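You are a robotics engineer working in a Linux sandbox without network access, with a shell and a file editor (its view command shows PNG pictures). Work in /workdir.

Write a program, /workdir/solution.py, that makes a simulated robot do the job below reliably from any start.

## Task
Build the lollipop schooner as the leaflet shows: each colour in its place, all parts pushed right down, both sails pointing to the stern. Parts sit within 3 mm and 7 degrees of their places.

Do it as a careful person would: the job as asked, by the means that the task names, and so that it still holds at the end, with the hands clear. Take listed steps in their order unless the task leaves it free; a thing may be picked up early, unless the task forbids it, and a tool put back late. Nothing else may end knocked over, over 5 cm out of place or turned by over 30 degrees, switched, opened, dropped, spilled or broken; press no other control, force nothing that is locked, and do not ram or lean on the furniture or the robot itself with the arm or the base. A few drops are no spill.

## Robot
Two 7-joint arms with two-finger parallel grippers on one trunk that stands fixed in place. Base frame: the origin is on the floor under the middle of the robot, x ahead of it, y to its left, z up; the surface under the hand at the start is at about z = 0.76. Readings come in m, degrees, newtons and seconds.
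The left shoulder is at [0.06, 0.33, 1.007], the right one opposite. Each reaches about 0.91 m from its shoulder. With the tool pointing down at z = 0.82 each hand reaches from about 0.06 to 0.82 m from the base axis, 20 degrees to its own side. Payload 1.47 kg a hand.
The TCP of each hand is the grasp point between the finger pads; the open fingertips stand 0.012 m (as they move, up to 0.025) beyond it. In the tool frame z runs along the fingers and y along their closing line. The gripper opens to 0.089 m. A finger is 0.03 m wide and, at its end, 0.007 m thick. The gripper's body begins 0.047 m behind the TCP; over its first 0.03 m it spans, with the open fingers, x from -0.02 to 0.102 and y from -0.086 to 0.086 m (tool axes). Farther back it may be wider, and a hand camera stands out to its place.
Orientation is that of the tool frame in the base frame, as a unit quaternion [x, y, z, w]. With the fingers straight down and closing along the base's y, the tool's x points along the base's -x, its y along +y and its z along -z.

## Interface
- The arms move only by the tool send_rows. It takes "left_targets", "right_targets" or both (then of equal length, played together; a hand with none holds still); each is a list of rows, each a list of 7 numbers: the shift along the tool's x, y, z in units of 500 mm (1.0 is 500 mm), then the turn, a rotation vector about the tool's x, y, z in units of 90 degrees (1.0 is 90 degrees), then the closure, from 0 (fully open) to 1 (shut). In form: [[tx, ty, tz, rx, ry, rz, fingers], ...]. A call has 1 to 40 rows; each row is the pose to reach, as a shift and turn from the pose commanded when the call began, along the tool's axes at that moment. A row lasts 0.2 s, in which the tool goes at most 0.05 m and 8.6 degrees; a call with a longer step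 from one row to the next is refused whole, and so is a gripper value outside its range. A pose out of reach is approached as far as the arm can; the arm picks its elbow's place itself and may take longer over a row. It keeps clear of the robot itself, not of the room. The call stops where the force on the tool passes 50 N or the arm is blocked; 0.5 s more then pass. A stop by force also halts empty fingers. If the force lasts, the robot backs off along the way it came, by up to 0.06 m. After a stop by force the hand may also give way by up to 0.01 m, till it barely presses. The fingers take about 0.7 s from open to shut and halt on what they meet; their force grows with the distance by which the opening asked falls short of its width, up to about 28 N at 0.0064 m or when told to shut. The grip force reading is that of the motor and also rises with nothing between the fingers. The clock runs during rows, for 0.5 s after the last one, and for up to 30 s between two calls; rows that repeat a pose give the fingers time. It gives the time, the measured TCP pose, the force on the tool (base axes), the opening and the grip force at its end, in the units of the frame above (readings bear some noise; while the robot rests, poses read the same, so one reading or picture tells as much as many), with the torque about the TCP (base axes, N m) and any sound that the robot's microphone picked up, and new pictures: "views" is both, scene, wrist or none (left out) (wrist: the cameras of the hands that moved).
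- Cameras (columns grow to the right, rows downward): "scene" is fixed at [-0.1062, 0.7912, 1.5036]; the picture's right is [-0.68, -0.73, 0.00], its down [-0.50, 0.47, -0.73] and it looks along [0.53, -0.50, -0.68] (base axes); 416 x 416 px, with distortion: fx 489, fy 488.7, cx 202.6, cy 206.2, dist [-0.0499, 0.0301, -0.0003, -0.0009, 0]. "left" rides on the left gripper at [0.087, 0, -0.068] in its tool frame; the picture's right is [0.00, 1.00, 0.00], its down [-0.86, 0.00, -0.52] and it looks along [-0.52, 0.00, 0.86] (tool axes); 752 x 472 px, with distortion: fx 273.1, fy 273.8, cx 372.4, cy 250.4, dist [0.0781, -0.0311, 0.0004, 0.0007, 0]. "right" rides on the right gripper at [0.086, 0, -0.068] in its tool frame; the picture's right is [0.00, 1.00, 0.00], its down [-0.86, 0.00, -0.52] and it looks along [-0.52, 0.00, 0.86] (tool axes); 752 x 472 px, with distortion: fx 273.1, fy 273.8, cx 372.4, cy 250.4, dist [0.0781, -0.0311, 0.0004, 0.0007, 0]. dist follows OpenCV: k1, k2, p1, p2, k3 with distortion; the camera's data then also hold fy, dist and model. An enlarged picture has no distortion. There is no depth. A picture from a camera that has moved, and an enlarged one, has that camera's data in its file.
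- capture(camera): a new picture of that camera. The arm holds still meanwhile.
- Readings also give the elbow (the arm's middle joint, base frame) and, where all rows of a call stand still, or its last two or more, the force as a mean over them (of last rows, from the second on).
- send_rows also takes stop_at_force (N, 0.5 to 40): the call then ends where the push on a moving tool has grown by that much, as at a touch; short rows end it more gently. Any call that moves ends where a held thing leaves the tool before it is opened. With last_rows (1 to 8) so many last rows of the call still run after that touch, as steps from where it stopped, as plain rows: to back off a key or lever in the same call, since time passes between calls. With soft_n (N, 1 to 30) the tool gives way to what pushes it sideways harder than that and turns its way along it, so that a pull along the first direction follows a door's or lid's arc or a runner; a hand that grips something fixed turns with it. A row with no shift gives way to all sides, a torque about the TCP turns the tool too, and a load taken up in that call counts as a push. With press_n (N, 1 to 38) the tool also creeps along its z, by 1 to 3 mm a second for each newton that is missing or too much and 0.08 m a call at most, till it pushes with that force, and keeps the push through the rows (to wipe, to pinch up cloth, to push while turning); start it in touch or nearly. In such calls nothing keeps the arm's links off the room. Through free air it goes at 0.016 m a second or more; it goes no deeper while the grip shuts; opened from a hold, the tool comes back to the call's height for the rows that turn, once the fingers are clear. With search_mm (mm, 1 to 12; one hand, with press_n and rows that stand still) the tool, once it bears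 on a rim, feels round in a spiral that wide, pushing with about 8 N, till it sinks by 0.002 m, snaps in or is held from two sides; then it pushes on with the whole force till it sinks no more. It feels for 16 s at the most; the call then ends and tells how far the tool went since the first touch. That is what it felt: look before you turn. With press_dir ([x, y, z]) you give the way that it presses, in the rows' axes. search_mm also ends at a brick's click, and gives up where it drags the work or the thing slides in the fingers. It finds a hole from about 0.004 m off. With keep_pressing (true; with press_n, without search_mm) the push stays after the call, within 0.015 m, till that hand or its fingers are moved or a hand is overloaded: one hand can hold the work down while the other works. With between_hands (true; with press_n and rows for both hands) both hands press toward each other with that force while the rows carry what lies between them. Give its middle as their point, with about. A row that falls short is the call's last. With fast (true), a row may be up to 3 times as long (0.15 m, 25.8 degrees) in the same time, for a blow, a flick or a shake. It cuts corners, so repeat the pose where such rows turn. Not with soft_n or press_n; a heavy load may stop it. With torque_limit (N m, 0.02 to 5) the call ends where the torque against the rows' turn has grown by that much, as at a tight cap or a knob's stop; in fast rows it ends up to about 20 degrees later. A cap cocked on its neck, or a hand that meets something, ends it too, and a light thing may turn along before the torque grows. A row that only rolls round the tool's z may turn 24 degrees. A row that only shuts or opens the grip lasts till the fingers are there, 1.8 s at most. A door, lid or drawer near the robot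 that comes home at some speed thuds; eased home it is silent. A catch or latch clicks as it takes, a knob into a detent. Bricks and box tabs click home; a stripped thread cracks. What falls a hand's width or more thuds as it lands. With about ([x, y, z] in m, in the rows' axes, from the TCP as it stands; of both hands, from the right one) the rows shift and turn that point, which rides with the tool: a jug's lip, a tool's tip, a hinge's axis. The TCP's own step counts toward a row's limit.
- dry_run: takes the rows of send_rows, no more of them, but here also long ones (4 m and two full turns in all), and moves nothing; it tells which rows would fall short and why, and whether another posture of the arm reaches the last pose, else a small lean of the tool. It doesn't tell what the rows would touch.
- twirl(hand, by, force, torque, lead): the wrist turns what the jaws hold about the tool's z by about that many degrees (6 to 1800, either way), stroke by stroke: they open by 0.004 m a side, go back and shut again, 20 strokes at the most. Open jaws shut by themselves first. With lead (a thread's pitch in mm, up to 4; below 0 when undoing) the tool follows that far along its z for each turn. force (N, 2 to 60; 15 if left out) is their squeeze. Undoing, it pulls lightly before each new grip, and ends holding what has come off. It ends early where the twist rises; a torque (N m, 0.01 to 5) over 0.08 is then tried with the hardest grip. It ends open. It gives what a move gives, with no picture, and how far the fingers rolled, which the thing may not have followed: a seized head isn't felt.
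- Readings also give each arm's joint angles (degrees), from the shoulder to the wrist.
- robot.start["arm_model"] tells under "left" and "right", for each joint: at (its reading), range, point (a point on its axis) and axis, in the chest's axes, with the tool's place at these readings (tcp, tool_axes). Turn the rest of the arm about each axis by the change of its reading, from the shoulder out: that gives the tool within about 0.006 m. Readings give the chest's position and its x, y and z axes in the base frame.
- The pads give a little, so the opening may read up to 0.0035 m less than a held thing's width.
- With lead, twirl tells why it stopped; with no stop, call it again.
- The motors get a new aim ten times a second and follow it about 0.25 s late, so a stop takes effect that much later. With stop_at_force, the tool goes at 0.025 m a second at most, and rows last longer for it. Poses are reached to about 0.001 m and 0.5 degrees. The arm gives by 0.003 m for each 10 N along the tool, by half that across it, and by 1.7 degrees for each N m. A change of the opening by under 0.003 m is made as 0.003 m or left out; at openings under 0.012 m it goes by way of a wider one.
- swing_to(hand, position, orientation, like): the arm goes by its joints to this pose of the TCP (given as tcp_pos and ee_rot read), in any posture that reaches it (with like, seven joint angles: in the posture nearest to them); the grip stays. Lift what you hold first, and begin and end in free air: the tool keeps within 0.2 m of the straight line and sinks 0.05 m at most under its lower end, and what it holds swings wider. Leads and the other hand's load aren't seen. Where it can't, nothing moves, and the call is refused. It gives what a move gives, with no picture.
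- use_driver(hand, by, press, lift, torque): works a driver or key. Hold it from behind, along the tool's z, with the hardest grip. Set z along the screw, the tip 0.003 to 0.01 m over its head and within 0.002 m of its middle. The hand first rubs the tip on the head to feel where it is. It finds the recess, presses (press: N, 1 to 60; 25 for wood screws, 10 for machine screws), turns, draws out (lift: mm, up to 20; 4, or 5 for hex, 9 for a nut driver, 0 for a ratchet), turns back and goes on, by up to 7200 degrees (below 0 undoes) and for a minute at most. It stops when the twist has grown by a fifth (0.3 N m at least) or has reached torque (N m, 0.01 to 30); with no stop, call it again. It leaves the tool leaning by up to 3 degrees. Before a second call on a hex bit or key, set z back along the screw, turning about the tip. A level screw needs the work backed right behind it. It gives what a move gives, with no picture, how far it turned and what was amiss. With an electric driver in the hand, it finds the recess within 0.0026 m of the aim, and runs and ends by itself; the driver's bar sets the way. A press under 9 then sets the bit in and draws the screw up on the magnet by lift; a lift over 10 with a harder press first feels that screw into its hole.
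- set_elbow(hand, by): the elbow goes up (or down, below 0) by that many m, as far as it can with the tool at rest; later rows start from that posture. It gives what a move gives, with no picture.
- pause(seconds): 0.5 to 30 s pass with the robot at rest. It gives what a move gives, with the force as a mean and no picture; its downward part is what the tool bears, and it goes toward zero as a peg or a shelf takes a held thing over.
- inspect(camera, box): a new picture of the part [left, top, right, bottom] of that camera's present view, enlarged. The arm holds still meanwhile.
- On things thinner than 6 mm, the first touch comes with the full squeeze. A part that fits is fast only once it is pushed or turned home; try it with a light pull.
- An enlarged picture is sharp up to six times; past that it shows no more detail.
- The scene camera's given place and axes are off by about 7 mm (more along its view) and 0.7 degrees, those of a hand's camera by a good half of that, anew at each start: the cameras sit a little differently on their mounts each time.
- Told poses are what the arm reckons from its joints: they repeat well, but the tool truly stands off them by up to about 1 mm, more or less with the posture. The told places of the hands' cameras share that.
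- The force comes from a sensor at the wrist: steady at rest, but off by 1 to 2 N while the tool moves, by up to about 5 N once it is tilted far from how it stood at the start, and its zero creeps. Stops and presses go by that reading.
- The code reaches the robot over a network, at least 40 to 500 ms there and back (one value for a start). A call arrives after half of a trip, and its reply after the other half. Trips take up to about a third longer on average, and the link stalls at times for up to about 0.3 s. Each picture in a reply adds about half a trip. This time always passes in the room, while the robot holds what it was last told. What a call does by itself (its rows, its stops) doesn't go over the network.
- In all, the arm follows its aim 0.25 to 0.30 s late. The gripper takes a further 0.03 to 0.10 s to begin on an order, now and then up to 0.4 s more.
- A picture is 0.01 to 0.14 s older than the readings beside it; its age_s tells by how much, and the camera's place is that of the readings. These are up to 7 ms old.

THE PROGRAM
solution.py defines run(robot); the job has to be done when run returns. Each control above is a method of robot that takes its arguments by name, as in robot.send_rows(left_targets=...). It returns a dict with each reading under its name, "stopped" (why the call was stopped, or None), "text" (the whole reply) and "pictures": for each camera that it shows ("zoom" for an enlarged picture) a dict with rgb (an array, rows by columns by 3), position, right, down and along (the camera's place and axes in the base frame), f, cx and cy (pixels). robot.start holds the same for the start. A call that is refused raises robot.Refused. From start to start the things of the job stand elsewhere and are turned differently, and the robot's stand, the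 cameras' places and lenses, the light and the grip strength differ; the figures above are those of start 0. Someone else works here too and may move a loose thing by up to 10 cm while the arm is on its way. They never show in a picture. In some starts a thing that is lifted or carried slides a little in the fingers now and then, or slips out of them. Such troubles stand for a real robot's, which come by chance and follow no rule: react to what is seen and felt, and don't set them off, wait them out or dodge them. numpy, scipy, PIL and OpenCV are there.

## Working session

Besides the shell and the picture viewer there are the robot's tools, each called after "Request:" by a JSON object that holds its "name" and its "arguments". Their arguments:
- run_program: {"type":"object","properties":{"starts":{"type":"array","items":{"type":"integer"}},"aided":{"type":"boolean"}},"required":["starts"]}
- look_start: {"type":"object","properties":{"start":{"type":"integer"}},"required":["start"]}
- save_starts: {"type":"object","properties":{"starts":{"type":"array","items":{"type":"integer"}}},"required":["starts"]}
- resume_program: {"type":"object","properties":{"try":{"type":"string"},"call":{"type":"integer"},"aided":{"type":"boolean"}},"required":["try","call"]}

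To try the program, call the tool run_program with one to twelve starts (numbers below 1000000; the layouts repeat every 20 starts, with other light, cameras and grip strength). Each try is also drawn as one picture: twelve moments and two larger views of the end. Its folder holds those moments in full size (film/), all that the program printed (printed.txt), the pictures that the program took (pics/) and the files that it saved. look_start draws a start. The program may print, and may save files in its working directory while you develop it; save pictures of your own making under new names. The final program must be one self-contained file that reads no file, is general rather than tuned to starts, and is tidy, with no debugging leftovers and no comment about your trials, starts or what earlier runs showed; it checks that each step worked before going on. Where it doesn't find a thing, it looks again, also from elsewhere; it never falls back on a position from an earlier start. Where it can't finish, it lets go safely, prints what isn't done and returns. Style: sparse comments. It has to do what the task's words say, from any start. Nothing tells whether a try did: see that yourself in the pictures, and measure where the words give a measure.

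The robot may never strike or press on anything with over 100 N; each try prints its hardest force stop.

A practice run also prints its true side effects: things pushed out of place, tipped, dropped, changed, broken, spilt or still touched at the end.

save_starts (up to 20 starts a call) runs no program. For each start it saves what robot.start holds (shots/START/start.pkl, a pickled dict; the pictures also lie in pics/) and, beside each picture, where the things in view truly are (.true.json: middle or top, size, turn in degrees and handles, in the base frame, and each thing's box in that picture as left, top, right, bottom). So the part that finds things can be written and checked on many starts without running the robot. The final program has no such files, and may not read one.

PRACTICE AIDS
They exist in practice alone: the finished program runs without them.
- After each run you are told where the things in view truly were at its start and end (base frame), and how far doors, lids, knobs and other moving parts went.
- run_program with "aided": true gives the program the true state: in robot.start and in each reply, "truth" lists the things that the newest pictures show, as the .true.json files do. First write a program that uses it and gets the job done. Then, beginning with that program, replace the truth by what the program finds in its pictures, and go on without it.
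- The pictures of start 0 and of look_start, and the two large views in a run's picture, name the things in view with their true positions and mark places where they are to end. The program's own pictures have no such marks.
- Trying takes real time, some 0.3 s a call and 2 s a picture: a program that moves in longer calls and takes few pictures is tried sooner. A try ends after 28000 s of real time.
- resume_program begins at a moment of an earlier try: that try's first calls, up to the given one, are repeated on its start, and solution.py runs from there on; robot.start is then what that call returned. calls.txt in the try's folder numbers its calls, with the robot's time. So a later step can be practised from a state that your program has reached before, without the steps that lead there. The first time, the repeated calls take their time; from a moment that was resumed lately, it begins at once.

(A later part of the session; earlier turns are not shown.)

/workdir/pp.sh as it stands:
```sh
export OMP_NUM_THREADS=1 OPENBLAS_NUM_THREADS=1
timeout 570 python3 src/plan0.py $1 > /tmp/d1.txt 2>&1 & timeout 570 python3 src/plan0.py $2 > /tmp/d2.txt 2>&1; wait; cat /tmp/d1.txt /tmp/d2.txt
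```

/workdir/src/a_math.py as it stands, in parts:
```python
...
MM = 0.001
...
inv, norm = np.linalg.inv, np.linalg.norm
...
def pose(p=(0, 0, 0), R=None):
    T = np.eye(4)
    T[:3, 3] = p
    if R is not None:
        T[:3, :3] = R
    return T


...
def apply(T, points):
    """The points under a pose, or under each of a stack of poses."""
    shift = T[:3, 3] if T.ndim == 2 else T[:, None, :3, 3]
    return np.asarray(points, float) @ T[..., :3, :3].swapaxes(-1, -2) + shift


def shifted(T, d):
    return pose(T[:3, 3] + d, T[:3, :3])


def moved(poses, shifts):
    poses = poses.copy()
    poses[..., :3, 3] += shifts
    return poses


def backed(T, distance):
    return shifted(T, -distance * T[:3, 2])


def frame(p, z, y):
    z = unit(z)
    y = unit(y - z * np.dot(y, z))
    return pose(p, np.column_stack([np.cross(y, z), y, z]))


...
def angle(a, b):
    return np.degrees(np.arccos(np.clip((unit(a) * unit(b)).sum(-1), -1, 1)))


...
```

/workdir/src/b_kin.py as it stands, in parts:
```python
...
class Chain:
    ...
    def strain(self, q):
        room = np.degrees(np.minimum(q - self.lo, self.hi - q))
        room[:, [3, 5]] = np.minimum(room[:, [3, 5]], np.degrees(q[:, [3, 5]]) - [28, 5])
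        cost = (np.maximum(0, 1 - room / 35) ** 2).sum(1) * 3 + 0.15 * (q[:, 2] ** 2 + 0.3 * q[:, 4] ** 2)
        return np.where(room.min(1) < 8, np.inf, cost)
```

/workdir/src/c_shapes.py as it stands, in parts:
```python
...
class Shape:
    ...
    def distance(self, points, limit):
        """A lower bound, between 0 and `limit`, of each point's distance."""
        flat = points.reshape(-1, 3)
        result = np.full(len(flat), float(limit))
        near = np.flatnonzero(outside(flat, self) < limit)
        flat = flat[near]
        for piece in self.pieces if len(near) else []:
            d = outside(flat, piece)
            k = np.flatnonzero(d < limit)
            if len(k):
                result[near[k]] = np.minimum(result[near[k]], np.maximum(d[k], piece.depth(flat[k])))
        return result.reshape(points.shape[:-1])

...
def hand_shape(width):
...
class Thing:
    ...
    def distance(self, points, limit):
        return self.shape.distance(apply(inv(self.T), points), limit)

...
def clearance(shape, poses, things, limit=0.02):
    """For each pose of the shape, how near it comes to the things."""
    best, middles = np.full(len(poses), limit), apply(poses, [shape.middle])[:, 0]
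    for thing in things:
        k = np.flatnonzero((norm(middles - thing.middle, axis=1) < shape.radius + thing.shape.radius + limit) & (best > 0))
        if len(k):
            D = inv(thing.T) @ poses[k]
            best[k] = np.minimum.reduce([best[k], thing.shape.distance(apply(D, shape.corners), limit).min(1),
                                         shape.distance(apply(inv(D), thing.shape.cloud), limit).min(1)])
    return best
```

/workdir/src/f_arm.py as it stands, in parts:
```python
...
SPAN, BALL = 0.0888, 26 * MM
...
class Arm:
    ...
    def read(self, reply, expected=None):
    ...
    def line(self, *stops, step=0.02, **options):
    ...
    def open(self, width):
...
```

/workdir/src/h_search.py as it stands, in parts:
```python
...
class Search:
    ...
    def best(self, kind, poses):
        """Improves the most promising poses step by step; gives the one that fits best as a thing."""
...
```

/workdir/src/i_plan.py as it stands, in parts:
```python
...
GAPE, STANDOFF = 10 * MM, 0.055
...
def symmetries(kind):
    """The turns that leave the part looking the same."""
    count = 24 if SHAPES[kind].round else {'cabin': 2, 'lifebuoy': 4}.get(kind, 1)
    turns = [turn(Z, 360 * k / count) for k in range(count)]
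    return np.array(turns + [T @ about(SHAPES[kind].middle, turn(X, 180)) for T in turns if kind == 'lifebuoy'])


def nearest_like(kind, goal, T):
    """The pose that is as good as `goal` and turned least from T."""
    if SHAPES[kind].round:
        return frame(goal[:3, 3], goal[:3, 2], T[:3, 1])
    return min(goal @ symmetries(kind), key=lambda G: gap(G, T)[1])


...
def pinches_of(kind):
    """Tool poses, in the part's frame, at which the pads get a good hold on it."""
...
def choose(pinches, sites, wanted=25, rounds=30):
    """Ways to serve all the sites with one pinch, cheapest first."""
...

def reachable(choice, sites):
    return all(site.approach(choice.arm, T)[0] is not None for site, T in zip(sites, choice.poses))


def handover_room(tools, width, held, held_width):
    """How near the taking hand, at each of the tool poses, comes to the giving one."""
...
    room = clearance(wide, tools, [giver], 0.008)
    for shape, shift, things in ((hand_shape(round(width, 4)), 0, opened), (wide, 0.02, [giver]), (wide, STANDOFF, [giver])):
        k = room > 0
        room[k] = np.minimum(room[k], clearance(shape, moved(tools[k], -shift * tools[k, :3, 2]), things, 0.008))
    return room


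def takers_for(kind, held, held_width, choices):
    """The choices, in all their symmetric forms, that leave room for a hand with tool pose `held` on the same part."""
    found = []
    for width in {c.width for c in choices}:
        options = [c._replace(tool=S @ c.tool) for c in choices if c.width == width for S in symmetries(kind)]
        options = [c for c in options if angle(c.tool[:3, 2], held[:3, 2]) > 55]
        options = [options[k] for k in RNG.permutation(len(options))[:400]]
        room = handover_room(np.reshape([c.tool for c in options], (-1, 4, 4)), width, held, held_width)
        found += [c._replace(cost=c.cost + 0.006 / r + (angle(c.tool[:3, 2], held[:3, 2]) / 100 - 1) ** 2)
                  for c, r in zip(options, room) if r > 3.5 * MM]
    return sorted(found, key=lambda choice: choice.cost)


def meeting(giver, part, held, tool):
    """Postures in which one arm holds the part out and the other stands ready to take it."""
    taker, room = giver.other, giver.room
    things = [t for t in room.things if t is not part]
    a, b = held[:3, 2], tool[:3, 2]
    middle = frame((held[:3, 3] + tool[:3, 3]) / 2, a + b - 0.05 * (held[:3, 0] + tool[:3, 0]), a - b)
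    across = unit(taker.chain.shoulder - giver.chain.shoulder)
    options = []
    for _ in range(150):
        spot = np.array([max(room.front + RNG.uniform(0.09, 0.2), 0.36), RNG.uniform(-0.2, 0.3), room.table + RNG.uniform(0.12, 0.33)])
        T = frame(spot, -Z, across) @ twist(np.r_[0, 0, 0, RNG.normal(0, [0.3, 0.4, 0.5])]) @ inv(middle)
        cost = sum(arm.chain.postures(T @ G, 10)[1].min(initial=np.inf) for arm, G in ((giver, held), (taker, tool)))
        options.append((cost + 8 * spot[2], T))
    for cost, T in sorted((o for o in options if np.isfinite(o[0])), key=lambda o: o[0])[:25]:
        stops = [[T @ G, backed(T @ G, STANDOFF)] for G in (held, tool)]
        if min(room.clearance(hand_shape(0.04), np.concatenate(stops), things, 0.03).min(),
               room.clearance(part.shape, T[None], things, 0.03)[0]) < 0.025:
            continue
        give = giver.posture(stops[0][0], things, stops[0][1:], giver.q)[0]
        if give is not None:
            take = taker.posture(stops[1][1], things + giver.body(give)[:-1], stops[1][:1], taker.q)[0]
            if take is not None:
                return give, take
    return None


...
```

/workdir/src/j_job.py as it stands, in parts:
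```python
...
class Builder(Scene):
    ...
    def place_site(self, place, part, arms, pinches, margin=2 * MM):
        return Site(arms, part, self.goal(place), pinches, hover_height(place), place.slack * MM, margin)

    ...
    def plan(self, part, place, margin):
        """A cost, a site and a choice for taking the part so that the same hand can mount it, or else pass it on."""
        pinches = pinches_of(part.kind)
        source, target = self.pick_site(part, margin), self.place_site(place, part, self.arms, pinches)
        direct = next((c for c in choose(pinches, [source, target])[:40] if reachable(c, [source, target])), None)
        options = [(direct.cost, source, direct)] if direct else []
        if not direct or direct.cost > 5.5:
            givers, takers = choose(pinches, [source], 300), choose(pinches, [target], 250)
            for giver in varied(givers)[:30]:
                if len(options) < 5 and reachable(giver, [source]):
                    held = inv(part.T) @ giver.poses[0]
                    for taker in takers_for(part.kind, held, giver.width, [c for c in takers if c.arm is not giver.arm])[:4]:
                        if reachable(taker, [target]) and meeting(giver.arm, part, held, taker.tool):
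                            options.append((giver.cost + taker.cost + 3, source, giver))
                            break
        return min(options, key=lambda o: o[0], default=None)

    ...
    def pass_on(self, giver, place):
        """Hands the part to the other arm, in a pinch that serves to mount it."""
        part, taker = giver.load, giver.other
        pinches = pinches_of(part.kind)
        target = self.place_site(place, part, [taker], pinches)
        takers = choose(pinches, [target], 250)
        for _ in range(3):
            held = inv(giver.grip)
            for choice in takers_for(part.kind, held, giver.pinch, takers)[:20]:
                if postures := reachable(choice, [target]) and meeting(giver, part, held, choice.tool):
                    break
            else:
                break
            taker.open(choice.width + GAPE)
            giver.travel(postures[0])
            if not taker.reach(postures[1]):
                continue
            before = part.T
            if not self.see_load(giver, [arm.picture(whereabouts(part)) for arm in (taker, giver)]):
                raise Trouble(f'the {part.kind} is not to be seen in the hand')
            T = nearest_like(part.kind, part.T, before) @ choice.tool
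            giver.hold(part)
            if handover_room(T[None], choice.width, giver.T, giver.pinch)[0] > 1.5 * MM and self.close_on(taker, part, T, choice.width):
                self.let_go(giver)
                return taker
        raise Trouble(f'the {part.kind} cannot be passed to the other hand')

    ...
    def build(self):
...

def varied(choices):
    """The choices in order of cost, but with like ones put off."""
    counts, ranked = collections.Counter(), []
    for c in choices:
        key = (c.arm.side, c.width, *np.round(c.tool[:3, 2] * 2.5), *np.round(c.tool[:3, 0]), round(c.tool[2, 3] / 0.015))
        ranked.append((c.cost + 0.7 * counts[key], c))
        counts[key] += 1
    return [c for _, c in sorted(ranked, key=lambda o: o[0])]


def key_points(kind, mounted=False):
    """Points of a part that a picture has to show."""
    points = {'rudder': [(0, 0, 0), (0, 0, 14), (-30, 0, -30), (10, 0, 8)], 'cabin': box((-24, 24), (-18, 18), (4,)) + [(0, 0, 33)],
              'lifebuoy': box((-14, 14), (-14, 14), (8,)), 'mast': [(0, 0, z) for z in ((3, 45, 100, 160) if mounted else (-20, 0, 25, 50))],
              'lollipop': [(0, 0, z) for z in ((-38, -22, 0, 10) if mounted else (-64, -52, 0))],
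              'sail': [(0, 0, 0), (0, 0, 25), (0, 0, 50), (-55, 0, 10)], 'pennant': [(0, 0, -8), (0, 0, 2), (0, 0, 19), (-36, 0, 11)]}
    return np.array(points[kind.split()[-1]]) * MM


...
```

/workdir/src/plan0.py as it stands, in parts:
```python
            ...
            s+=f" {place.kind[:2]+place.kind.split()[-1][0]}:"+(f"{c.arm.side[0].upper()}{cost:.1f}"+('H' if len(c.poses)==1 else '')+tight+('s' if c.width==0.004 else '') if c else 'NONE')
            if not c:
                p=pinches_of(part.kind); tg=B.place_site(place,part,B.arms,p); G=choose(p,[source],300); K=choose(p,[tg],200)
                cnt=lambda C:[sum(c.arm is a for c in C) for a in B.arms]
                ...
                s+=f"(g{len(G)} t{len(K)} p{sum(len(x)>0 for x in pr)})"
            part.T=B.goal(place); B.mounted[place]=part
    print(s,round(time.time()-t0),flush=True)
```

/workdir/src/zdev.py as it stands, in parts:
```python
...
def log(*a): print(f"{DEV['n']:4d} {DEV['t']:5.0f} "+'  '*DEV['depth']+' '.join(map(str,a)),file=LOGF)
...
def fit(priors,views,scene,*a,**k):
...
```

```bash
cd /workdir; python3 - <<'E'
s=open('src/i_plan.py').read()
a=s.index("def handover_room("); b=s.index("def meeting(")
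s=s[:a]+'''def handover_room(tools, width, held, held_width):
    """How near the taking hand, at each of the tool poses, comes to the giving one."""
    wide, giver = hand_shape(round(width + GAPE, 4)), Thing('hand', held, hand_shape(round(held_width, 4)))
    opened = [Thing('hand', backed(held, d), hand_shape(round(held_width + GAPE, 4))) for d in (0, 0.02)]
    room = clearance(wide, tools, [giver], 0.008)
    for shape, shift, things in ((hand_shape(round(width, 4)), 0, opened), (wide, 0.02, [giver]), (wide, STANDOFF, [giver])):
        k = room > 0
        room[k] = np.minimum(room[k], clearance(shape, moved(tools[k], -shift * tools[k, :3, 2]), things, 0.008))
    return room


class Handover(Site):
    """The other hand as a site: it holds the part with tool pose `held`. Poses are in the part's frame."""

    def __init__(self, target, giver, held, held_width):
        self.arms, self.pinches, self.held, self.held_width = target.arms, target.pinches, held, held_width
        self.poses = symmetries(target.part.kind) @ self.pinches.tools[:, None]
        apart = angle(self.poses[..., :3, 2], held[:3, 2])
        self.rough = np.where(apart > 55, (apart / 100 - 1) ** 2, np.inf)
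        self.strain = np.array([[np.inf if arm is giver else 0] for arm in self.arms])
        self.attitude, self.tried = np.zeros(apart.shape, int), np.ones(self.strain.shape, bool)
        self.extra, self.doubt = np.full(apart.shape, np.nan), np.zeros(target.doubt.shape)

    def crowding(self, poses, width):
        room = handover_room(poses, width, self.held, self.held_width)
        return np.where(room > 2.8 * MM, 0.006 / np.maximum(room, MM) - 0.75, np.inf)


def handovers(target, giver, part, held, held_width):
    """Yields choices for the other hand that serve the target, with the postures in which the hands meet."""
    for choice in choose(target.pinches, [target, Handover(target, giver, held, held_width)], 8, 14)[:8]:
        if postures := reachable(choice, [target]) and meeting(giver, part, held, choice.poses[1]):
            yield choice, postures


'''+s[b:]
s=s.replace('''def reachable(choice, sites):''','''def varied(choices):
    """The choices in order of cost, but with like ones put off."""
    counts, ranked = collections.Counter(), []
    for c in choices:
        key = (c.arm.side, c.width, *np.round(c.tool[:3, 2] * 2), *np.round(apply(c.tool, 0.024 * Z) / 0.008))
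        ranked.append((c.cost + 1.5 * counts[key], c))
        counts[key] += 1
    return [c for _, c in sorted(ranked, key=lambda o: o[0])]


def reachable(choice, sites):''')
open('src/i_plan.py','w').write(s)
s=open('src/j_job.py').read()
a=s.index("def varied(choices):"); b=s.index("def key_points(")
s=s[:a]+s[b:]
a=s.index("            givers, takers = choose("); b=s.index("        return min(options, key=lambda o: o[0], default=None)")
s=s[:a]+'''            for giver in varied(choose(pinches, [source], 300))[:16]:
                if len(options) < 5 and reachable(giver, [source]):
                    for taker, _ in handovers(target, giver.arm, part, inv(part.T) @ giver.poses[0], giver.width):
                        options.append((giver.cost + taker.cost + 3, source, giver))
                        break
'''+s[b:]
a=s.index("        pinches = pinches_of(part.kind)\n        target = self.place_site(place, part, [taker], pinches)"); b=s.index("            taker.open(choice.width + GAPE)")
s=s[:a]+'''        target = self.place_site(place, part, [taker], pinches_of(part.kind))
        for _ in range(4):
            choice, postures = next(handovers(target, giver, part, inv(giver.grip), giver.pinch), (None, None))
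            if not choice:
                continue
'''+s[b:]
s=s.replace("T = nearest_like(part.kind, part.T, before) @ choice.tool","T = nearest_like(part.kind, part.T, before) @ choice.poses[1]")
open('src/j_job.py','w').write(s)
s=open('src/c_shapes.py').read()
a=s.index("        if len(k):\n            D = inv(thing.T) @ poses[k]"); b=s.index("    return best",a)
s=s[:a]+'''        for dense in (False, True):
            k = k[best[k] > 0]
            D = inv(thing.T) @ poses[k]
            if len(k):
                gaps = shape.distance(apply(inv(D), thing.shape.cloud), limit) if dense else thing.shape.distance(apply(D, shape.corners), limit)
                best[k] = np.minimum(best[k], gaps.min(1))
'''+s[b:]
open('src/c_shapes.py','w').write(s)
s=open('src/plan0.py').read()
a=s.index("            if not c:\n"); b=s.index("            part.T=B.goal")
s=s[:a]+"            if not c: s+=f'(g{len(choose(source.pinches,[source],300))})'\n"+s[b:]
open('src/plan0.py','w').write(s)
E
./build.sh src/zdev.py; bash pp.sh "23 24 26" "27 30 33" | sed 's/mam:[^ ]* //g; s/whs:[^ ]* res:[^ ]* //; s/cac:[^ ]* //'
```

```text
23 rur:R6.2H lil:L3.5 rel:R2.0 tel:R2.9 tel:R3.0 rel:R5.9Hs blp:L2.0 yep:NONE(g0) 33
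24 rur:R8.6Ht lil:L3.6 rel:L3.9 tel:R1.3 tel:R2.2 rel:R3.8 blp:L1.7 yep:L1.5 27
26 rur:NONE(g79) lil:R3.1 rel:R0.4 tel:R2.0 tel:R2.1 rel:R1.9 blp:L2.0 yep:L2.1 43
27 rur:R6.3H lil:R3.3 rel:R0.7 tel:R0.9 tel:R2.2 rel:R2.2 blp:L1.8 yep:L2.0 31
30 rur:R6.6H lil:L4.1 rel:R2.2 tel:R3.8 tel:R2.7 rel:R3.0 blp:L1.8 yep:L1.4 24
33 rur:R6.1H lil:L4.4 rel:R0.9 tel:R1.4 tel:R2.8 rel:R3.2 blp:L2.1 yep:L3.0 38
```

```bash
cd /workdir; cat > hook.py <<'E'
if os.getcwd().endswith('34'):
    def lower(s,arm,place,T,up,*a,_f=Builder.lower,**k):
        r=_f(s,arm,place,T,up,*a,**k)
        if r and arm.pinch!=BALL:
            T0=arm.T; arm.line(shifted(T0,-0.014*up),step=0.002,stop_at_force=25); log('FIRM',(arm.T-T0)[:3,3]*1e3,arm.force)
            arm.line(shifted(arm.T,0.004*up),step=0.002); log('PULL',(arm.T-T0)[:3,3]*1e3,arm.force); arm.line(T0,step=0.002,stop_at_force=5)
        return r
    Builder.lower=lower
B.build()
E
cat > lg.sh <<'E'
# lg.sh RUN [grep -v pattern]: short log
grep -v 'survey\|fit[0-9]* search\|> see_load\|< see_load\|> close_on\|> let_go\|> park\|< pick\|> lower\|> plan' runs/*$1/log.txt | sed 's/stopped in row \([0-9]*\) ([a-z]* hand): the force on the tool changed.*/force row \1/; s/; the commanded pose.*//; s/ cpu [0-9]$//; s/  */ /g' | cut -c1-170
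E
```

```text
(no output)
```

Request:
{"name": "run_program", "arguments": {"starts": [32,34], "aided": true}}

```text
start 32: the program ran to its end; ended at 281 s after 244 calls; force stops 0; side effects: none; picture: runs/022_start32/film.png
truly, at the start (base frame, m): boat hull middle [0.438, 0.053, 0.789], turned -93.0 degrees; mast middle [0.34, 0.374, 0.867], turned -90.0 degrees; red sail middle [0.485, 0.287, 0.817], turned -90.0 degrees; yellow pennant middle [0.31, 0.467, 0.779], turned 46.0 degrees; mast middle [0.34, 0.299, 0.867], turned -90.0 degrees; white sail middle [0.42, 0.297, 0.817], turned -90.0 degrees; blue pennant middle [0.446, 0.51, 0.77], turned -167.0 degrees; red lollipop middle [0.38, -0.294, 0.778], turned 23.0 degrees; teal lollipop middle [0.424, -0.279, 0.778], turned -171.0 degrees; teal lollipop middle [0.42, -0.335, 0.782], turned -166.0 degrees; red lollipop middle [0.489, -0.291, 0.793], turned -169.0 degrees; white cabin middle [0.312, -0.184, 0.786], turned 11.0 degrees; small lifebuoy middle [0.296, -0.328, 0.775], turned 43.0 degrees; red rudder middle [0.299, -0.385, 0.774], turned 161.0 degrees; rigging board middle [0.41, 0.354, 0.782], turned -90.0 degrees; lollipop board middle [0.388, -0.256, 0.785], turned -91.0 degrees
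truly, at the end (base frame, m): boat hull middle [0.438, 0.053, 0.789], turned -93.0 degrees; mast middle [0.34, 0.374, 0.867], turned -90.0 degrees; red sail middle [0.485, 0.287, 0.817], turned -90.0 degrees; yellow pennant middle [0.31, 0.467, 0.779], turned 46.0 degrees; mast middle [0.34, 0.299, 0.867], turned -90.0 degrees; white sail middle [0.42, 0.297, 0.817], turned -90.0 degrees; blue pennant middle [0.446, 0.51, 0.77], turned -167.0 degrees; red lollipop middle [0.38, -0.294, 0.778], turned 23.0 degrees; teal lollipop middle [0.424, -0.279, 0.778], turned -171.0 degrees; teal lollipop middle [0.42, -0.335, 0.782], turned -166.0 degrees; red lollipop middle [0.489, -0.291, 0.793], turned -169.0 degrees; white cabin middle [0.441, 0.136, 0.827], turned -93.0 degrees; small lifebuoy middle [0.296, -0.328, 0.775], turned 43.0 degrees; red rudder middle [0.445, 0.203, 0.799], turned -94.0 degrees; wrapped whale biscuit middle [0.598, 0.597, 0.813], turned -54.0 degrees; side plate middle [0.38, 0.79, 0.77], turned -90.0 degrees
Trouble: the left arm found no way.
Trouble: the left arm found no way.
Trouble: the left arm found no way.
Trouble: the left arm found no way.
Trouble: the left arm found no way.
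Trouble: the left arm found no way.
Trouble: the left arm found no way.
Trouble: the left arm found no way.
Trouble: the left arm found no way.
Trouble: the left arm found no way.
Trouble: the left arm found no way.
Trouble: the left arm found no way.
Trouble: the left arm found no way.
Trouble: the left arm found no way.
Trouble: the left arm found no way.
Trouble: the left arm found no way.
Trouble: the left arm found no way.
Trouble: the left arm found no way.
Trouble: the left arm found no way.
Trouble: the left arm found no way.
Trouble: the left arm found no way.
Trouble: the left arm found no way.
Trouble: the left arm found no way.
Trouble: the left arm found no way.
Trouble: the left arm found no way.
Trouble: the left arm found no way.
Trouble: the left arm found no way.
Trouble: the left arm found no way.
Trouble: the left arm found no way.
Trouble: the left arm found no way.
Trouble: the left arm found no way.
Not done: lifebuoy, main mast, foremast, aft port lollipop, fore port lollipop, aft starboard lollipop, fore starboard lollipop, mainsail, foresail, main pennant, fore pennant.
calls 244 time 281 real 294 cpu 59

start 34: the program ran to its end; ended at 5532 s after 3083 calls; force stops 0; side effects: boat lollipop broken; picture: runs/022_start34/film.png
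truly, at the start (base frame, m): boat hull middle [0.422, 0.255, 0.789], turned 102.0 degrees; mast middle [0.372, 0.612, 0.867], turned -90.0 degrees; red sail middle [0.517, 0.525, 0.817], turned -90.0 degrees; yellow pennant middle [0.465, 0.676, 0.779], turned -152.0 degrees; mast middle [0.372, 0.537, 0.867], turned -90.0 degrees; white sail middle [0.452, 0.535, 0.817], turned -90.0 degrees; blue pennant middle [0.39, 0.688, 0.779], turned -169.0 degrees; red lollipop middle [0.558, 0.044, 0.782], turned 25.0 degrees; teal lollipop middle [0.53, -0.041, 0.811], turned -91.0 degrees; teal lollipop middle [0.564, -0.158, 0.778], turned -2.0 degrees; red lollipop middle [0.633, -0.08, 0.769], turned -93.0 degrees; white cabin middle [0.469, -0.095, 0.786], turned -175.0 degrees; small lifebuoy middle [0.384, -0.057, 0.775], turned -64.0 degrees; red rudder middle [0.37, -0.151, 0.775], turned 23.0 degrees; rigging board middle [0.442, 0.592, 0.782], turned -90.0 degrees; striped menu card middle [0.694, 0.606, 0.802], turned -55.0 degrees
truly, at the end (base frame, m): boat hull middle [0.422, 0.256, 0.789], turned 103.0 degrees; mast middle [0.406, 0.329, 0.881], turned -128.0 degrees; red sail middle [0.412, 0.297, 0.904], turned 102.0 degrees; yellow pennant middle [0.41, 0.311, 0.969], turned 102.0 degrees; mast middle [0.415, -0.126, 0.776], turned 122.0 degrees; white sail middle [0.433, -0.091, 0.784], turned -131.0 degrees; blue pennant middle [0.397, -0.058, 0.774], turned 163.0 degrees; red lollipop middle [0.446, 0.306, 0.825], turned 26.0 degrees; teal lollipop middle [0.38, 0.293, 0.825], turned 33.0 degrees; teal lollipop middle [0.456, 0.261, 0.825], turned -153.0 degrees; red lollipop middle [0.391, 0.247, 0.825], turned -12.0 degrees; white cabin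 middle [0.44, 0.175, 0.827], turned -77.0 degrees; small lifebuoy middle [0.441, 0.175, 0.842], turned -77.0 degrees; red rudder middle [0.455, 0.109, 0.799], turned 103.0 degrees; rigging board middle [0.442, 0.592, 0.782], turned -90.0 degrees; side plate middle [0.43, -0.49, 0.77], turned -90.0 degrees
Trouble: the rudder does not go on.
Trouble: the left arm found no way.
Trouble: the right arm found no way.
Trouble: no clear way for the right arm.
Trouble: no clear way for the right arm.
Trouble: no clear way for the right arm.
Trouble: the left arm found no way.
Trouble: no clear way for the left arm.
Trouble: the white sail is not to be seen in the hand.
Trouble: the mainsail does not sit right.
Trouble: the right arm found no way.
Trouble: the mainsail does not sit right.
Trouble: the right arm found no way.
Trouble: the mainsail does not sit right.
Trouble: no way to hold the white sail for its place.
Trouble: no way to hold the white sail for its place.
Trouble: no way to hold the white sail for its place.
Trouble: no way to hold the white sail for its place.
Trouble: no way to hold the white sail for its place.
Trouble: no way to hold the white sail for its place.
Trouble: no way to hold the white sail for its place.
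Trouble: no way to hold the white sail for its place.
Trouble: no way to hold the white sail for its place.
Trouble: no way to hold the white sail for its place.
Trouble: the white sail cannot be passed to the other hand.
Trouble: no way to hold the white sail for its place.
Trouble: the right arm found no way.
Trouble: no way to hold the white sail for its place.
Trouble: no way to hold the white sail for its place.
Trouble: no way to hold the white sail for its place.
Trouble: no way to hold the white sail for its place.
Not done: mainsail.
calls 3083 time 5532 real 6203 cpu 593
```

```bash
cd /workdir; bash lg.sh 022_start32 | head -64
```

```text
 32 52 < plan 5.85 left cost 1.8 w24 tilts [20] at[-29. 21.2 -29.3] 
 32 52 > pick rudder left cost 1.8 w24 tilts [20] at[-29. 21.2 -29.3]
 40 81 fit5 look_again rudder sup 0.74/173 moved[ 0.8 -1.8 -1.4] 3.2deg sw-0.18 err[-0.5 -1.4 -0.5] tilt 81/80
 42 86 < close_on True width 24.0
 43 89 > pass_on left rudder
 55 108 fit6 see_load rudder sup 0.77/332 moved[1. 0.5 1.5] 0.7deg sw-0.07 err[-0.2 1.6 0.3] tilt 25/25
 57 113 < close_on True width 14.0
 59 116 < pass_on right 
 67 131 > insert right rudder 
 72 138 fit7 see_load rudder sup 0.69/276 moved[ 1.2 -0.4 0.2] 0.6deg sw-0.32 err[ 0.4 -0.2 1.1] tilt 0/0
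 72 138 fit7 see_load hull sup 0.82/222 moved[0.6 0.6 0.5] 0.2deg sw0.14 err[-0.3 0.8 1. ] tilt 0/0
 75 141 fit8 see_load rudder sup 0.69/272 moved[ 0. -0.4 0. ] 0.9deg sw-0.20 err[-0.2 -0.2 0.6] tilt 1/0
 75 141 fit8 see_load hull sup 0.83/209 moved[-0. -0.3 0.4] 0.0deg sw0.15 err[-0.3 0.6 0.9] tilt 0/0
 76 145 STOP send_rows force row 9
 76 145 < lower True left [0.9 0.3 0.7] F[0.5 0.2 0.1] w14.0
 76 145 < insert True 
 78 148 > verify right rudder
 80 148 fit9 verify rudder sup 0.74/365 moved[0.2 0.3 0.6] 1.0deg sw-0.22 err[ 0.1 -0.3 0.9] tilt 1/0
 80 148 fit9 verify hull sup 0.85/165 moved[-0.1 0.2 0.4] 0.0deg sw0.22 err[-0.4 0.8 0.9] tilt 0/0
 80 148 < verify None high 0.7 aside [-0.3 0. ] 1.0deg
 80 148 < plan 0.492 right cost 0.5 w42 tilts [16, 15] at[ 1.4 0. 34.2] 
 80 148 > pick cabin right cost 0.5 w42 tilts [16, 15] at[ 1.4 0. 34.2]
 84 157 fit10 look_again cabin sup 0.82/163 moved[-2.1 -0.3 0.4] 1.5deg sw-0.08 err[-2.1 0.4 0.4] tilt 1/0
 86 163 < close_on True width 41.5
 91 173 > insert right cabin 
 94 175 fit11 see_load cabin sup 0.67/298 moved[ 1.8 -2. 1.5] 1.1deg sw-0.10 err[-0.1 0. 0.5] tilt 1/1
 94 175 fit11 see_load hull sup 0.84/225 moved[ 0.4 -0.1 0.9] 0.2deg sw0.05 err[0.1 0.7 1.4] tilt 0/0
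 97 178 fit12 see_load cabin sup 0.67/304 moved[ 0. -0.2 0.2] 0.2deg sw-0.14 err[-0.1 -0.4 0.8] tilt 0/0
 97 178 fit12 see_load hull sup 0.85/240 moved[-0.1 -0.2 1. ] 0.0deg sw-0.03 err[0. 0.5 1.5] tilt 0/0
 98 181 STOP send_rows force row 4
 98 181 < lower False left [ 0.4 -0.9 7.9] F[ 0.4 0.2 -0.3] w41.5
 101 182 fit13 see_load cabin sup 0.66/305 moved[-0. 0. 0.] 0.1deg sw-0.14 err[0.3 0.5 0.5] tilt 0/0
 101 182 fit13 see_load hull sup 0.85/236 moved[ 0.1 -0.1 1. ] 0.0deg sw-0.01 err[0.1 0.4 1.5] tilt 0/0
 102 186 STOP send_rows force row 5
 103 190 STOP send_rows stopped in row 3 (right hand): it sank and bears again, or is held from two sides
 103 190 < lower True left [-0. -1.7 -0.3] F[ 1.4 0.4 -0.2] w41.5
 103 190 < insert True 
 105 193 > verify right cabin
 107 193 fit14 verify cabin sup 0.80/325 moved[-0.5 -2. 0.1] 0.4deg sw-0.36 err[ 0.6 -0.6 1.6] tilt 0/0
 107 193 fit14 verify hull sup 0.86/368 moved[-0.2 -0.2 0.9] 0.2deg sw0.04 err[-0.1 0.3 1.4] tilt 0/0
 107 193 < verify None high 0.4 aside [-1.9 0.3] 0.4deg
 107 193 < plan 3.8 left cost 3.8 w40 tilts [1, 0] at[ 0. 0. 24.7] 
 107 193 > pick lifebuoy left cost 3.8 w40 tilts [1, 0] at[ 0. 0. 24.7]
 111 204 REFUSED swing_to it found no way there; nothing moved
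 113 205 REFUSED swing_to it found no way there; nothing moved
 114 205 REFUSED swing_to it found no way there; nothing moved
 116 207 REFUSED swing_to it found no way there; nothing moved
 116 207 TROUBLE the left arm found no way
 116 207 < plan 3.68 left cost 3.7 w40 tilts [1, 0] at[ 0. 0. 24.7] 
 116 207 > pick lifebuoy left cost 3.7 w40 tilts [1, 0] at[ 0. 0. 24.7]
 117 207 REFUSED swing_to it found no way there; nothing moved
 118 207 REFUSED swing_to it found no way there; nothing moved
 119 207 REFUSED swing_to it found no way there; nothing moved
 120 207 REFUSED swing_to it found no way there; nothing moved
 120 207 TROUBLE the left arm found no way
 120 207 < plan 3.68 left cost 3.7 w40 tilts [1, 0] at[ 0. 6. 24.7] 
 120 207 > pick lifebuoy left cost 3.7 w40 tilts [1, 0] at[ 0. 6. 24.7]
 121 207 REFUSED swing_to it found no way there; nothing moved
 122 207 REFUSED swing_to it found no way there; nothing moved
 123 207 REFUSED swing_to it found no way there; nothing moved
 124 207 REFUSED swing_to it found no way there; nothing moved
 124 207 TROUBLE the left arm found no way
 124 207 < plan 3.68 left cost 3.7 w40 tilts [1, 0] at[ 0. -0. -12.7] 
 124 207 > pick lifebuoy left cost 3.7 w40 tilts [1, 0] at[ 0. -0. -12.7]
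```

```bash
cd /workdir; bash lg.sh 022_start34 | head -120
```

```text
 30 45 < plan 4.83 right cost 4.8 w38 tilts [69, 15] at[ -6. -18.3 29.9] 
 30 45 > pick rudder right cost 4.8 w38 tilts [69, 15] at[ -6. -18.3 29.9]
 34 63 fit5 look_again rudder sup 0.82/231 moved[-0.6 -0.8 -0.2] 0.7deg sw-0.11 err[-0.6 -2.1 -0.5] tilt 84/84
 36 68 < close_on True width 38.0
 40 77 > insert right rudder 
 43 80 fit6 see_load rudder sup 0.78/400 moved[0.6 0.7 1.5] 0.9deg sw-0.23 err[ 0.7 -0.8 0.9] tilt 0/0
 43 80 fit6 see_load hull sup 0.73/234 moved[-0.1 -0.2 0.4] 0.1deg sw0.12 err[-0.6 -0.7 0.9] tilt 0/0
 47 85 fit7 see_load rudder sup 0.79/337 moved[1.2 0.3 0.7] 0.5deg sw-0.38 err[ 1.4 -0.4 1.1] tilt 0/0
 47 85 fit7 see_load hull sup 0.80/232 moved[1.4 0.4 1. ] 0.2deg sw0.18 err[ 0.8 -0.4 1.5] tilt 0/0
 48 88 STOP send_rows force row 5
 48 88 < lower False left [-0.6 -0.6 17.8] F[ 0.2 -0.9 0.4] w38.0
 50 89 fit8 see_load rudder sup 0.83/185 moved[-2.8 -0.9 -1.8] 1.3deg sw-0.04 err[-0.7 -0.7 -0.4] tilt 1/1
 50 89 fit8 see_load hull sup 0.84/113 moved[1. 0.1 1.8] 0.1deg sw-0.05 err[ 1.9 -0.2 2.3] tilt 0/0
 53 100 fit9 see_load rudder sup 0.77/355 moved[2.7 0.9 1.6] 1.1deg sw-0.37 err[ 1.7 -0.5 0.5] tilt 1/1
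 53 100 fit9 see_load hull sup 0.77/227 moved[-1.3 0.3 0.6] 0.2deg sw0.45 err[0.6 0.1 1.1] tilt 0/0
 55 102 fit10 see_load rudder sup 0.82/190 moved[-2.7 -0.9 -1.7] 1.1deg sw-0.01 err[-1.2 -0.8 -0.4] tilt 1/0
 55 102 fit10 see_load hull sup 0.83/120 moved[ 0.8 -0.1 1.7] 0.1deg sw0.06 err[ 1.4 -0. 2.2] tilt 0/0
 58 114 fit11 see_load rudder sup 0.77/349 moved[2.7 0.8 1.6] 1.1deg sw-0.37 err[ 1.2 -0.1 0.6] tilt 1/1
 58 114 fit11 see_load hull sup 0.77/225 moved[-0.7 -0.2 0.7] 0.2deg sw0.39 err[ 0.7 -0.2 1.2] tilt 0/0
 60 117 fit12 see_load rudder sup 0.82/188 moved[-2.7 -0.8 -1.6] 1.0deg sw-0.02 err[-1.4 -1.7 -0.2] tilt 1/0
 60 117 fit12 see_load hull sup 0.84/120 moved[0.6 0. 1.7] 0.1deg sw-0.01 err[ 1.4 -0.2 2.2] tilt 0/0
 63 129 fit13 see_load rudder sup 0.77/348 moved[2.9 0.9 1.7] 1.1deg sw-0.38 err[2.2 0.3 1. ] tilt 1/1
 63 129 fit13 see_load hull sup 0.80/233 moved[-0.3 0.1 0.9] 0.2deg sw0.21 err[ 1.1 -0.1 1.4] tilt 0/0
 65 132 fit14 see_load rudder sup 0.83/189 moved[-2.9 -0.9 -1.7] 1.1deg sw-0.01 err[-1.3 -1. -0.3] tilt 1/0
 65 132 fit14 see_load hull sup 0.84/116 moved[0.6 0.2 1.7] 0.1deg sw-0.02 err[1.8 0. 2.2] tilt 0/0
 68 143 fit15 see_load rudder sup 0.77/347 moved[2.8 0.9 1.7] 1.1deg sw-0.37 err[ 2.2 -0.6 1. ] tilt 1/1
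 68 143 fit15 see_load hull sup 0.79/233 moved[-0.7 -0.3 0.8] 0.2deg sw0.33 err[ 1.1 -0.2 1.3] tilt 0/0
 70 145 fit16 see_load rudder sup 0.82/190 moved[-2.8 -0.9 -1.7] 1.1deg sw-0.01 err[-0.9 -1.8 -1. ] tilt 1/0
 70 145 fit16 see_load hull sup 0.83/117 moved[ 0.5 -0.1 1.6] 0.2deg sw0.02 err[ 1.7 -0.3 2.1] tilt 0/0
 73 157 fit17 see_load rudder sup 0.77/353 moved[2.9 0.9 1.7] 1.1deg sw-0.39 err[2. 0. 1.1] tilt 1/1
 73 157 fit17 see_load hull sup 0.79/235 moved[-0.6 0.1 0.9] 0.2deg sw0.20 err[ 1.2 -0.2 1.4] tilt 0/0
 74 160 TROUBLE the rudder does not go on
 74 160 > recover 
 76 164 > set_down right
 77 167 STOP send_rows force row 7
 79 170 > locate rudder
 79 170 > look_over [455.6 109.3 785. ] 0.125 0
 90 190 fit18 look_over hull sup 0.79/1015 moved[-2.1 0.5 0.6] 0.1deg sw0.07 err[-0.9 0.2 1.1] tilt 0/0
 90 190 fit19 look_over lollipop board sup 0.85/954 moved[-0.3 0.7 0.6] 0.1deg sw-0.35 err[-0.3 -0.1 1.2] tilt 0/0
 90 190 fit20 look_over red lollipop sup 0.81/349 moved[-0.9 0.9 1.6] 0.6deg sw0.15 err[-0.1 0.5 1.3] tilt 90/90
 90 190 > adjust rudder rudder
 95 202 fit22 look_again rudder sup 0.81/136 moved[ 0.9 0.8 -0.3] 3.0deg sw-0.07 err[ 0.5 1. -0.3] tilt 10/8
 97 208 < close_on True width 14.0
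 98 210 STOP send_rows force row 6
 98 210 < lower True left [ 0.3 -0.9 -0.2] F[ 0.4 -0.7 0.6] w14.0
 99 213 FIRM [ 0.7 0.1 -1. ] [-5.8 -8.4 20.1]
 100 214 PULL [ 0.8 0.2 -1. ] [-3.8 -5.9 14.6]
 103 219 > verify right rudder
 107 230 REFUSED swing_to it found no way there; nothing moved
 108 230 REFUSED swing_to it found no way there; nothing moved
 110 231 REFUSED swing_to it found no way there; nothing moved
 111 231 REFUSED swing_to it found no way there; nothing moved
 111 231 TROUBLE the left arm found no way
 111 231 < plan 0.357 right cost 0.4 w42 tilts [1, 0] at[-4. 0. 37.5] 
 111 231 > pick cabin right cost 0.4 w42 tilts [1, 0] at[-4. 0. 37.5]
 118 246 fit23 look_again cabin sup 0.72/188 moved[ 0.4 -0.9 -0.3] 1.6deg sw-0.26 err[ 1. -1.4 0.9] tilt 1/0
 120 252 < close_on True width 42.1
 124 261 > insert right cabin 
 130 269 fit24 see_load cabin sup 0.79/297 moved[ 0.6 -0.5 -0.3] 0.6deg sw-0.15 err[ 1.2 -0.5 0.1] tilt 1/0
 130 269 fit24 see_load hull sup 0.87/286 moved[ 1.2 -1.2 0.2] 0.2deg sw0.01 err[ 0.3 -0.9 0.7] tilt 0/0
 133 272 fit25 see_load cabin sup 0.77/309 moved[-0.1 -0.2 -0.2] 0.2deg sw-0.11 err[ 0.7 0.1 -0.5] tilt 0/0
 133 272 fit25 see_load hull sup 0.86/290 moved[ 0.2 -0.8 0.1] 0.1deg sw-0.05 err[ 0.4 -1.7 0.6] tilt 0/0
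 134 275 STOP send_rows force row 5
 134 275 < lower False left [-0.3 -0.3 8.5] F[0. 0.4 0.8] w41.6
 137 276 fit26 see_load cabin sup 0.77/306 moved[ 0. -0.1 -0.1] 0.1deg sw-0.09 err[ 0.9 -0.1 -0.5] tilt 0/0
 137 276 fit26 see_load hull sup 0.84/293 moved[ 0.1 -0.3 0.2] 0.1deg sw-0.05 err[ 0.5 -2. 0.7] tilt 0/0
 138 280 STOP send_rows force row 5
 139 284 STOP send_rows stopped in row 3 (right hand): it sank and bears again, or is held from two sides
 139 284 < lower True left [-0.8 2.2 -0.9] F[0.1 0.5 0.3] w41.6
 140 287 FIRM [0.5 0.5 0. ] [-7.3 -9.6 20.9]
 141 288 PULL [0.6 0.8 0. ] [-5.5 -7.2 15.3]
 142 290 < insert True 
 144 294 > verify right cabin
 146 294 fit27 verify cabin sup 0.82/329 moved[-0.2 3.9 0.4] 0.2deg sw-0.30 err[ 0.8 -0.2 1. ] tilt 0/0
 146 294 fit27 verify hull sup 0.83/386 moved[-0.1 1.9 0.2] 0.1deg sw0.04 err[ 0.4 -0.2 0.7] tilt 0/0
 146 294 < verify None high 0.5 aside [ 2. -0.4] 0.2deg
 146 294 < plan 3.39 right cost 3.4 w40 tilts [0, 0] at[ 0. 0. 24.7] 
 146 294 > pick lifebuoy right cost 3.4 w40 tilts [0, 0] at[ 0. 0. 24.7]
 150 303 REFUSED swing_to it found no way there; nothing moved
 151 303 REFUSED swing_to it found no way there; nothing moved
 152 303 REFUSED swing_to it found no way there; nothing moved
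 153 303 REFUSED swing_to it found no way there; nothing moved
 153 303 TROUBLE the right arm found no way
 153 303 < plan 3.39 right cost 3.4 w40 tilts [0, 0] at[ 0. 0. 24.7] 
 153 303 > pick lifebuoy right cost 3.4 w40 tilts [0, 0] at[ 0. 0. 24.7]
 157 313 fit28 look_again lifebuoy sup 0.75/260 moved[-0.7 0. -0. ] 0.7deg sw0.03 err[-0.3 -0.3 0.4] tilt 0/0
 159 318 < close_on True width 38.0
 162 327 > insert right lifebuoy 
 165 330 fit29 see_load lifebuoy sup 0.76/516 moved[-0.2 0.5 -0.3] 0.4deg sw0.14 err[ 0. -1. 0.3] tilt 0/0
 165 330 fit29 see_load hull sup 0.85/245 moved[-0.9 -0.2 -0.3] 0.1deg sw0.00 err[-0.5 -0.4 0.2] tilt 0/0
 168 333 fit30 see_load lifebuoy sup 0.77/520 moved[-0. 0. -0.] 0.1deg sw0.17 err[-0.1 -0.9 -0.4] tilt 0/0
 168 333 fit30 see_load hull sup 0.85/237 moved[-0.1 -0. -0. ] 0.1deg sw-0.00 err[-0.5 -0.4 0.5] tilt 0/0
 169 336 STOP send_rows force row 6
 169 336 < lower True left [-0.5 0.8 -0.2] F[0.2 0.6 0.9] w38.0
 170 338 FIRM [ 0.5 1.2 -0.4] [-3.9 -6.6 19.6]
 171 340 PULL [ 0.5 1.3 -0.4] [-2.8 -3.7 14.1]
 172 341 < insert True 
 174 345 > verify right lifebuoy
 176 345 fit31 verify lifebuoy sup 0.79/520 moved[0.3 1.4 0.1] 0.2deg sw0.13 err[ 0.1 -0.9 0.2] tilt 0/0
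 176 345 fit31 verify hull sup 0.85/224 moved[-0.1 0.3 -0. ] 0.0deg sw0.05 err[-0.7 -0.1 0.5] tilt 0/0
 176 345 < verify None high 0.2 aside [-1. 0.7] 0.3deg
 176 345 < plan 0.141 left cost 0.1 w10 tilts [0, 0] at[ 0. 0. 119.7] 
 176 345 < plan 0.144 left cost 0.1 w10 tilts [0, 0] at[ 0. 0. 125.7] 
 176 345 > pick mast left cost 0.1 w10 tilts [0, 0] at[ 0. 0. 119.7]
 181 355 fit32 look_again mast sup 0.71/196 moved[ 0. -0.2 0.2] 0.3deg sw-0.02 err[-0.4 -0.3 0.9] tilt 0/0
 183 360 < close_on True width 9.9
 187 368 > insert left main mast 
 192 378 fit33 see_load mast sup 0.81/261 moved[-0.1 0.3 1.1] 0.7deg sw-0.08 err[-0.4 0.2 1.6] tilt 0/0
 192 378 fit33 see_load hull sup 0.81/508 moved[0.1 0.4 0.9] 0.1deg sw0.10 err[-0.6 0.3 1.4] tilt 0/0
 195 380 fit34 see_load mast sup 0.78/262 moved[0.5 0.3 0.1] 0.5deg sw-0.11 err[-0.4 0. 1.6] tilt 1/0
 195 380 fit34 see_load hull sup 0.82/472 moved[-0.1 -0.1 0.9] 0.1deg sw0.12 err[-0.8 0.3 1.4] tilt 0/0
 196 384 STOP send_rows force row 10
 196 384 < lower True left [ 0.5 -0.6 0.5] F[0.1 0.2 0. ] w9.9
 197 387 FIRM [ 3.3 0. -1.6] [-2.7 2.6 20.3]
 198 388 PULL [ 3. 0.1 -1.5] [-0.5 1.9 12.9]
 199 390 < insert True 
 201 394 > verify left main mast
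 203 394 fit35 verify mast sup 0.79/458 moved[ 0.2 -0.1 0. ] 6.1deg sw-0.08 err[-0.2 -0.2 1. ] tilt 0/0
 203 394 fit35 verify hull sup 0.85/505 moved[ 0.1 -0. 0.7] 0.1deg sw0.30 err[-0.7 0.2 1.2] tilt 0/0
 203 394 < verify None high 0.3 aside [0.2 0.2] 0.1deg
```

```bash
cd /workdir; ls; wc -l src/*.py; cat build.sh; cat hook.py; cat lg.sh
```

```text
__pycache__
bb.sh
build.sh
data
dd.sh
hook.py
lg.sh
ov.py
pics
pp.sh
runs
shots
solution.py
src
start0
v
   115 src/a_math.py
   100 src/b_kin.py
    21 src/blocked.py
   290 src/c_shapes.py
    12 src/cal.py
    11 src/close.py
    14 src/close0.py
   233 src/d_vision.py
    24 src/det.py
    35 src/dev0.py
    47 src/dev1.py
    27 src/dev2.py
    52 src/dev_collect.py
    53 src/e_room.py
   280 src/f_arm.py
    68 src/g_find.py
    37 src/gather.py
    33 src/gmm.py
   209 src/h_search.py
   299 src/i_plan.py
   584 src/j_job.py
    22 src/label.py
     7 src/lg.py
    29 src/meas.py
    23 src/mock.py
    21 src/plan0.py
    64 src/shapefit.py
    11 src/sheet.py
    57 src/tools.py
    96 src/zdev.py
  2874 total
#!/bin/bash
# build.sh [extra files]: solution.py from src/[a-y]_*.py
cd /workdir; cat src/[a-y]_*.py "$@" > solution.py; python3 -m py_compile solution.py
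if os.getcwd().endswith('34'):
    def lower(s,arm,place,T,up,*a,_f=Builder.lower,**k):
        r=_f(s,arm,place,T,up,*a,**k)
        if r and arm.pinch!=BALL:
            T0=arm.T; arm.line(shifted(T0,-0.014*up),step=0.002,stop_at_force=25); log('FIRM',(arm.T-T0)[:3,3]*1e3,arm.force)
            arm.line(shifted(arm.T,0.004*up),step=0.002); log('PULL',(arm.T-T0)[:3,3]*1e3,arm.force); arm.line(T0,step=0.002,stop_at_force=5)
        return r
    Builder.lower=lower
B.build()
# lg.sh RUN [grep -v pattern]: short log
grep -v 'survey\|fit[0-9]* search\|> see_load\|< see_load\|> close_on\|> let_go\|> park\|< pick\|> lower\|> plan' runs/*$1/log.txt | sed 's/stopped in row \([0-9]*\) ([a-z]* hand): the force on the tool changed.*/force row \1/; s/; the commanded pose.*//; s/ cpu [0-9]$//; s/  */ /g' | cut -c1-170
```

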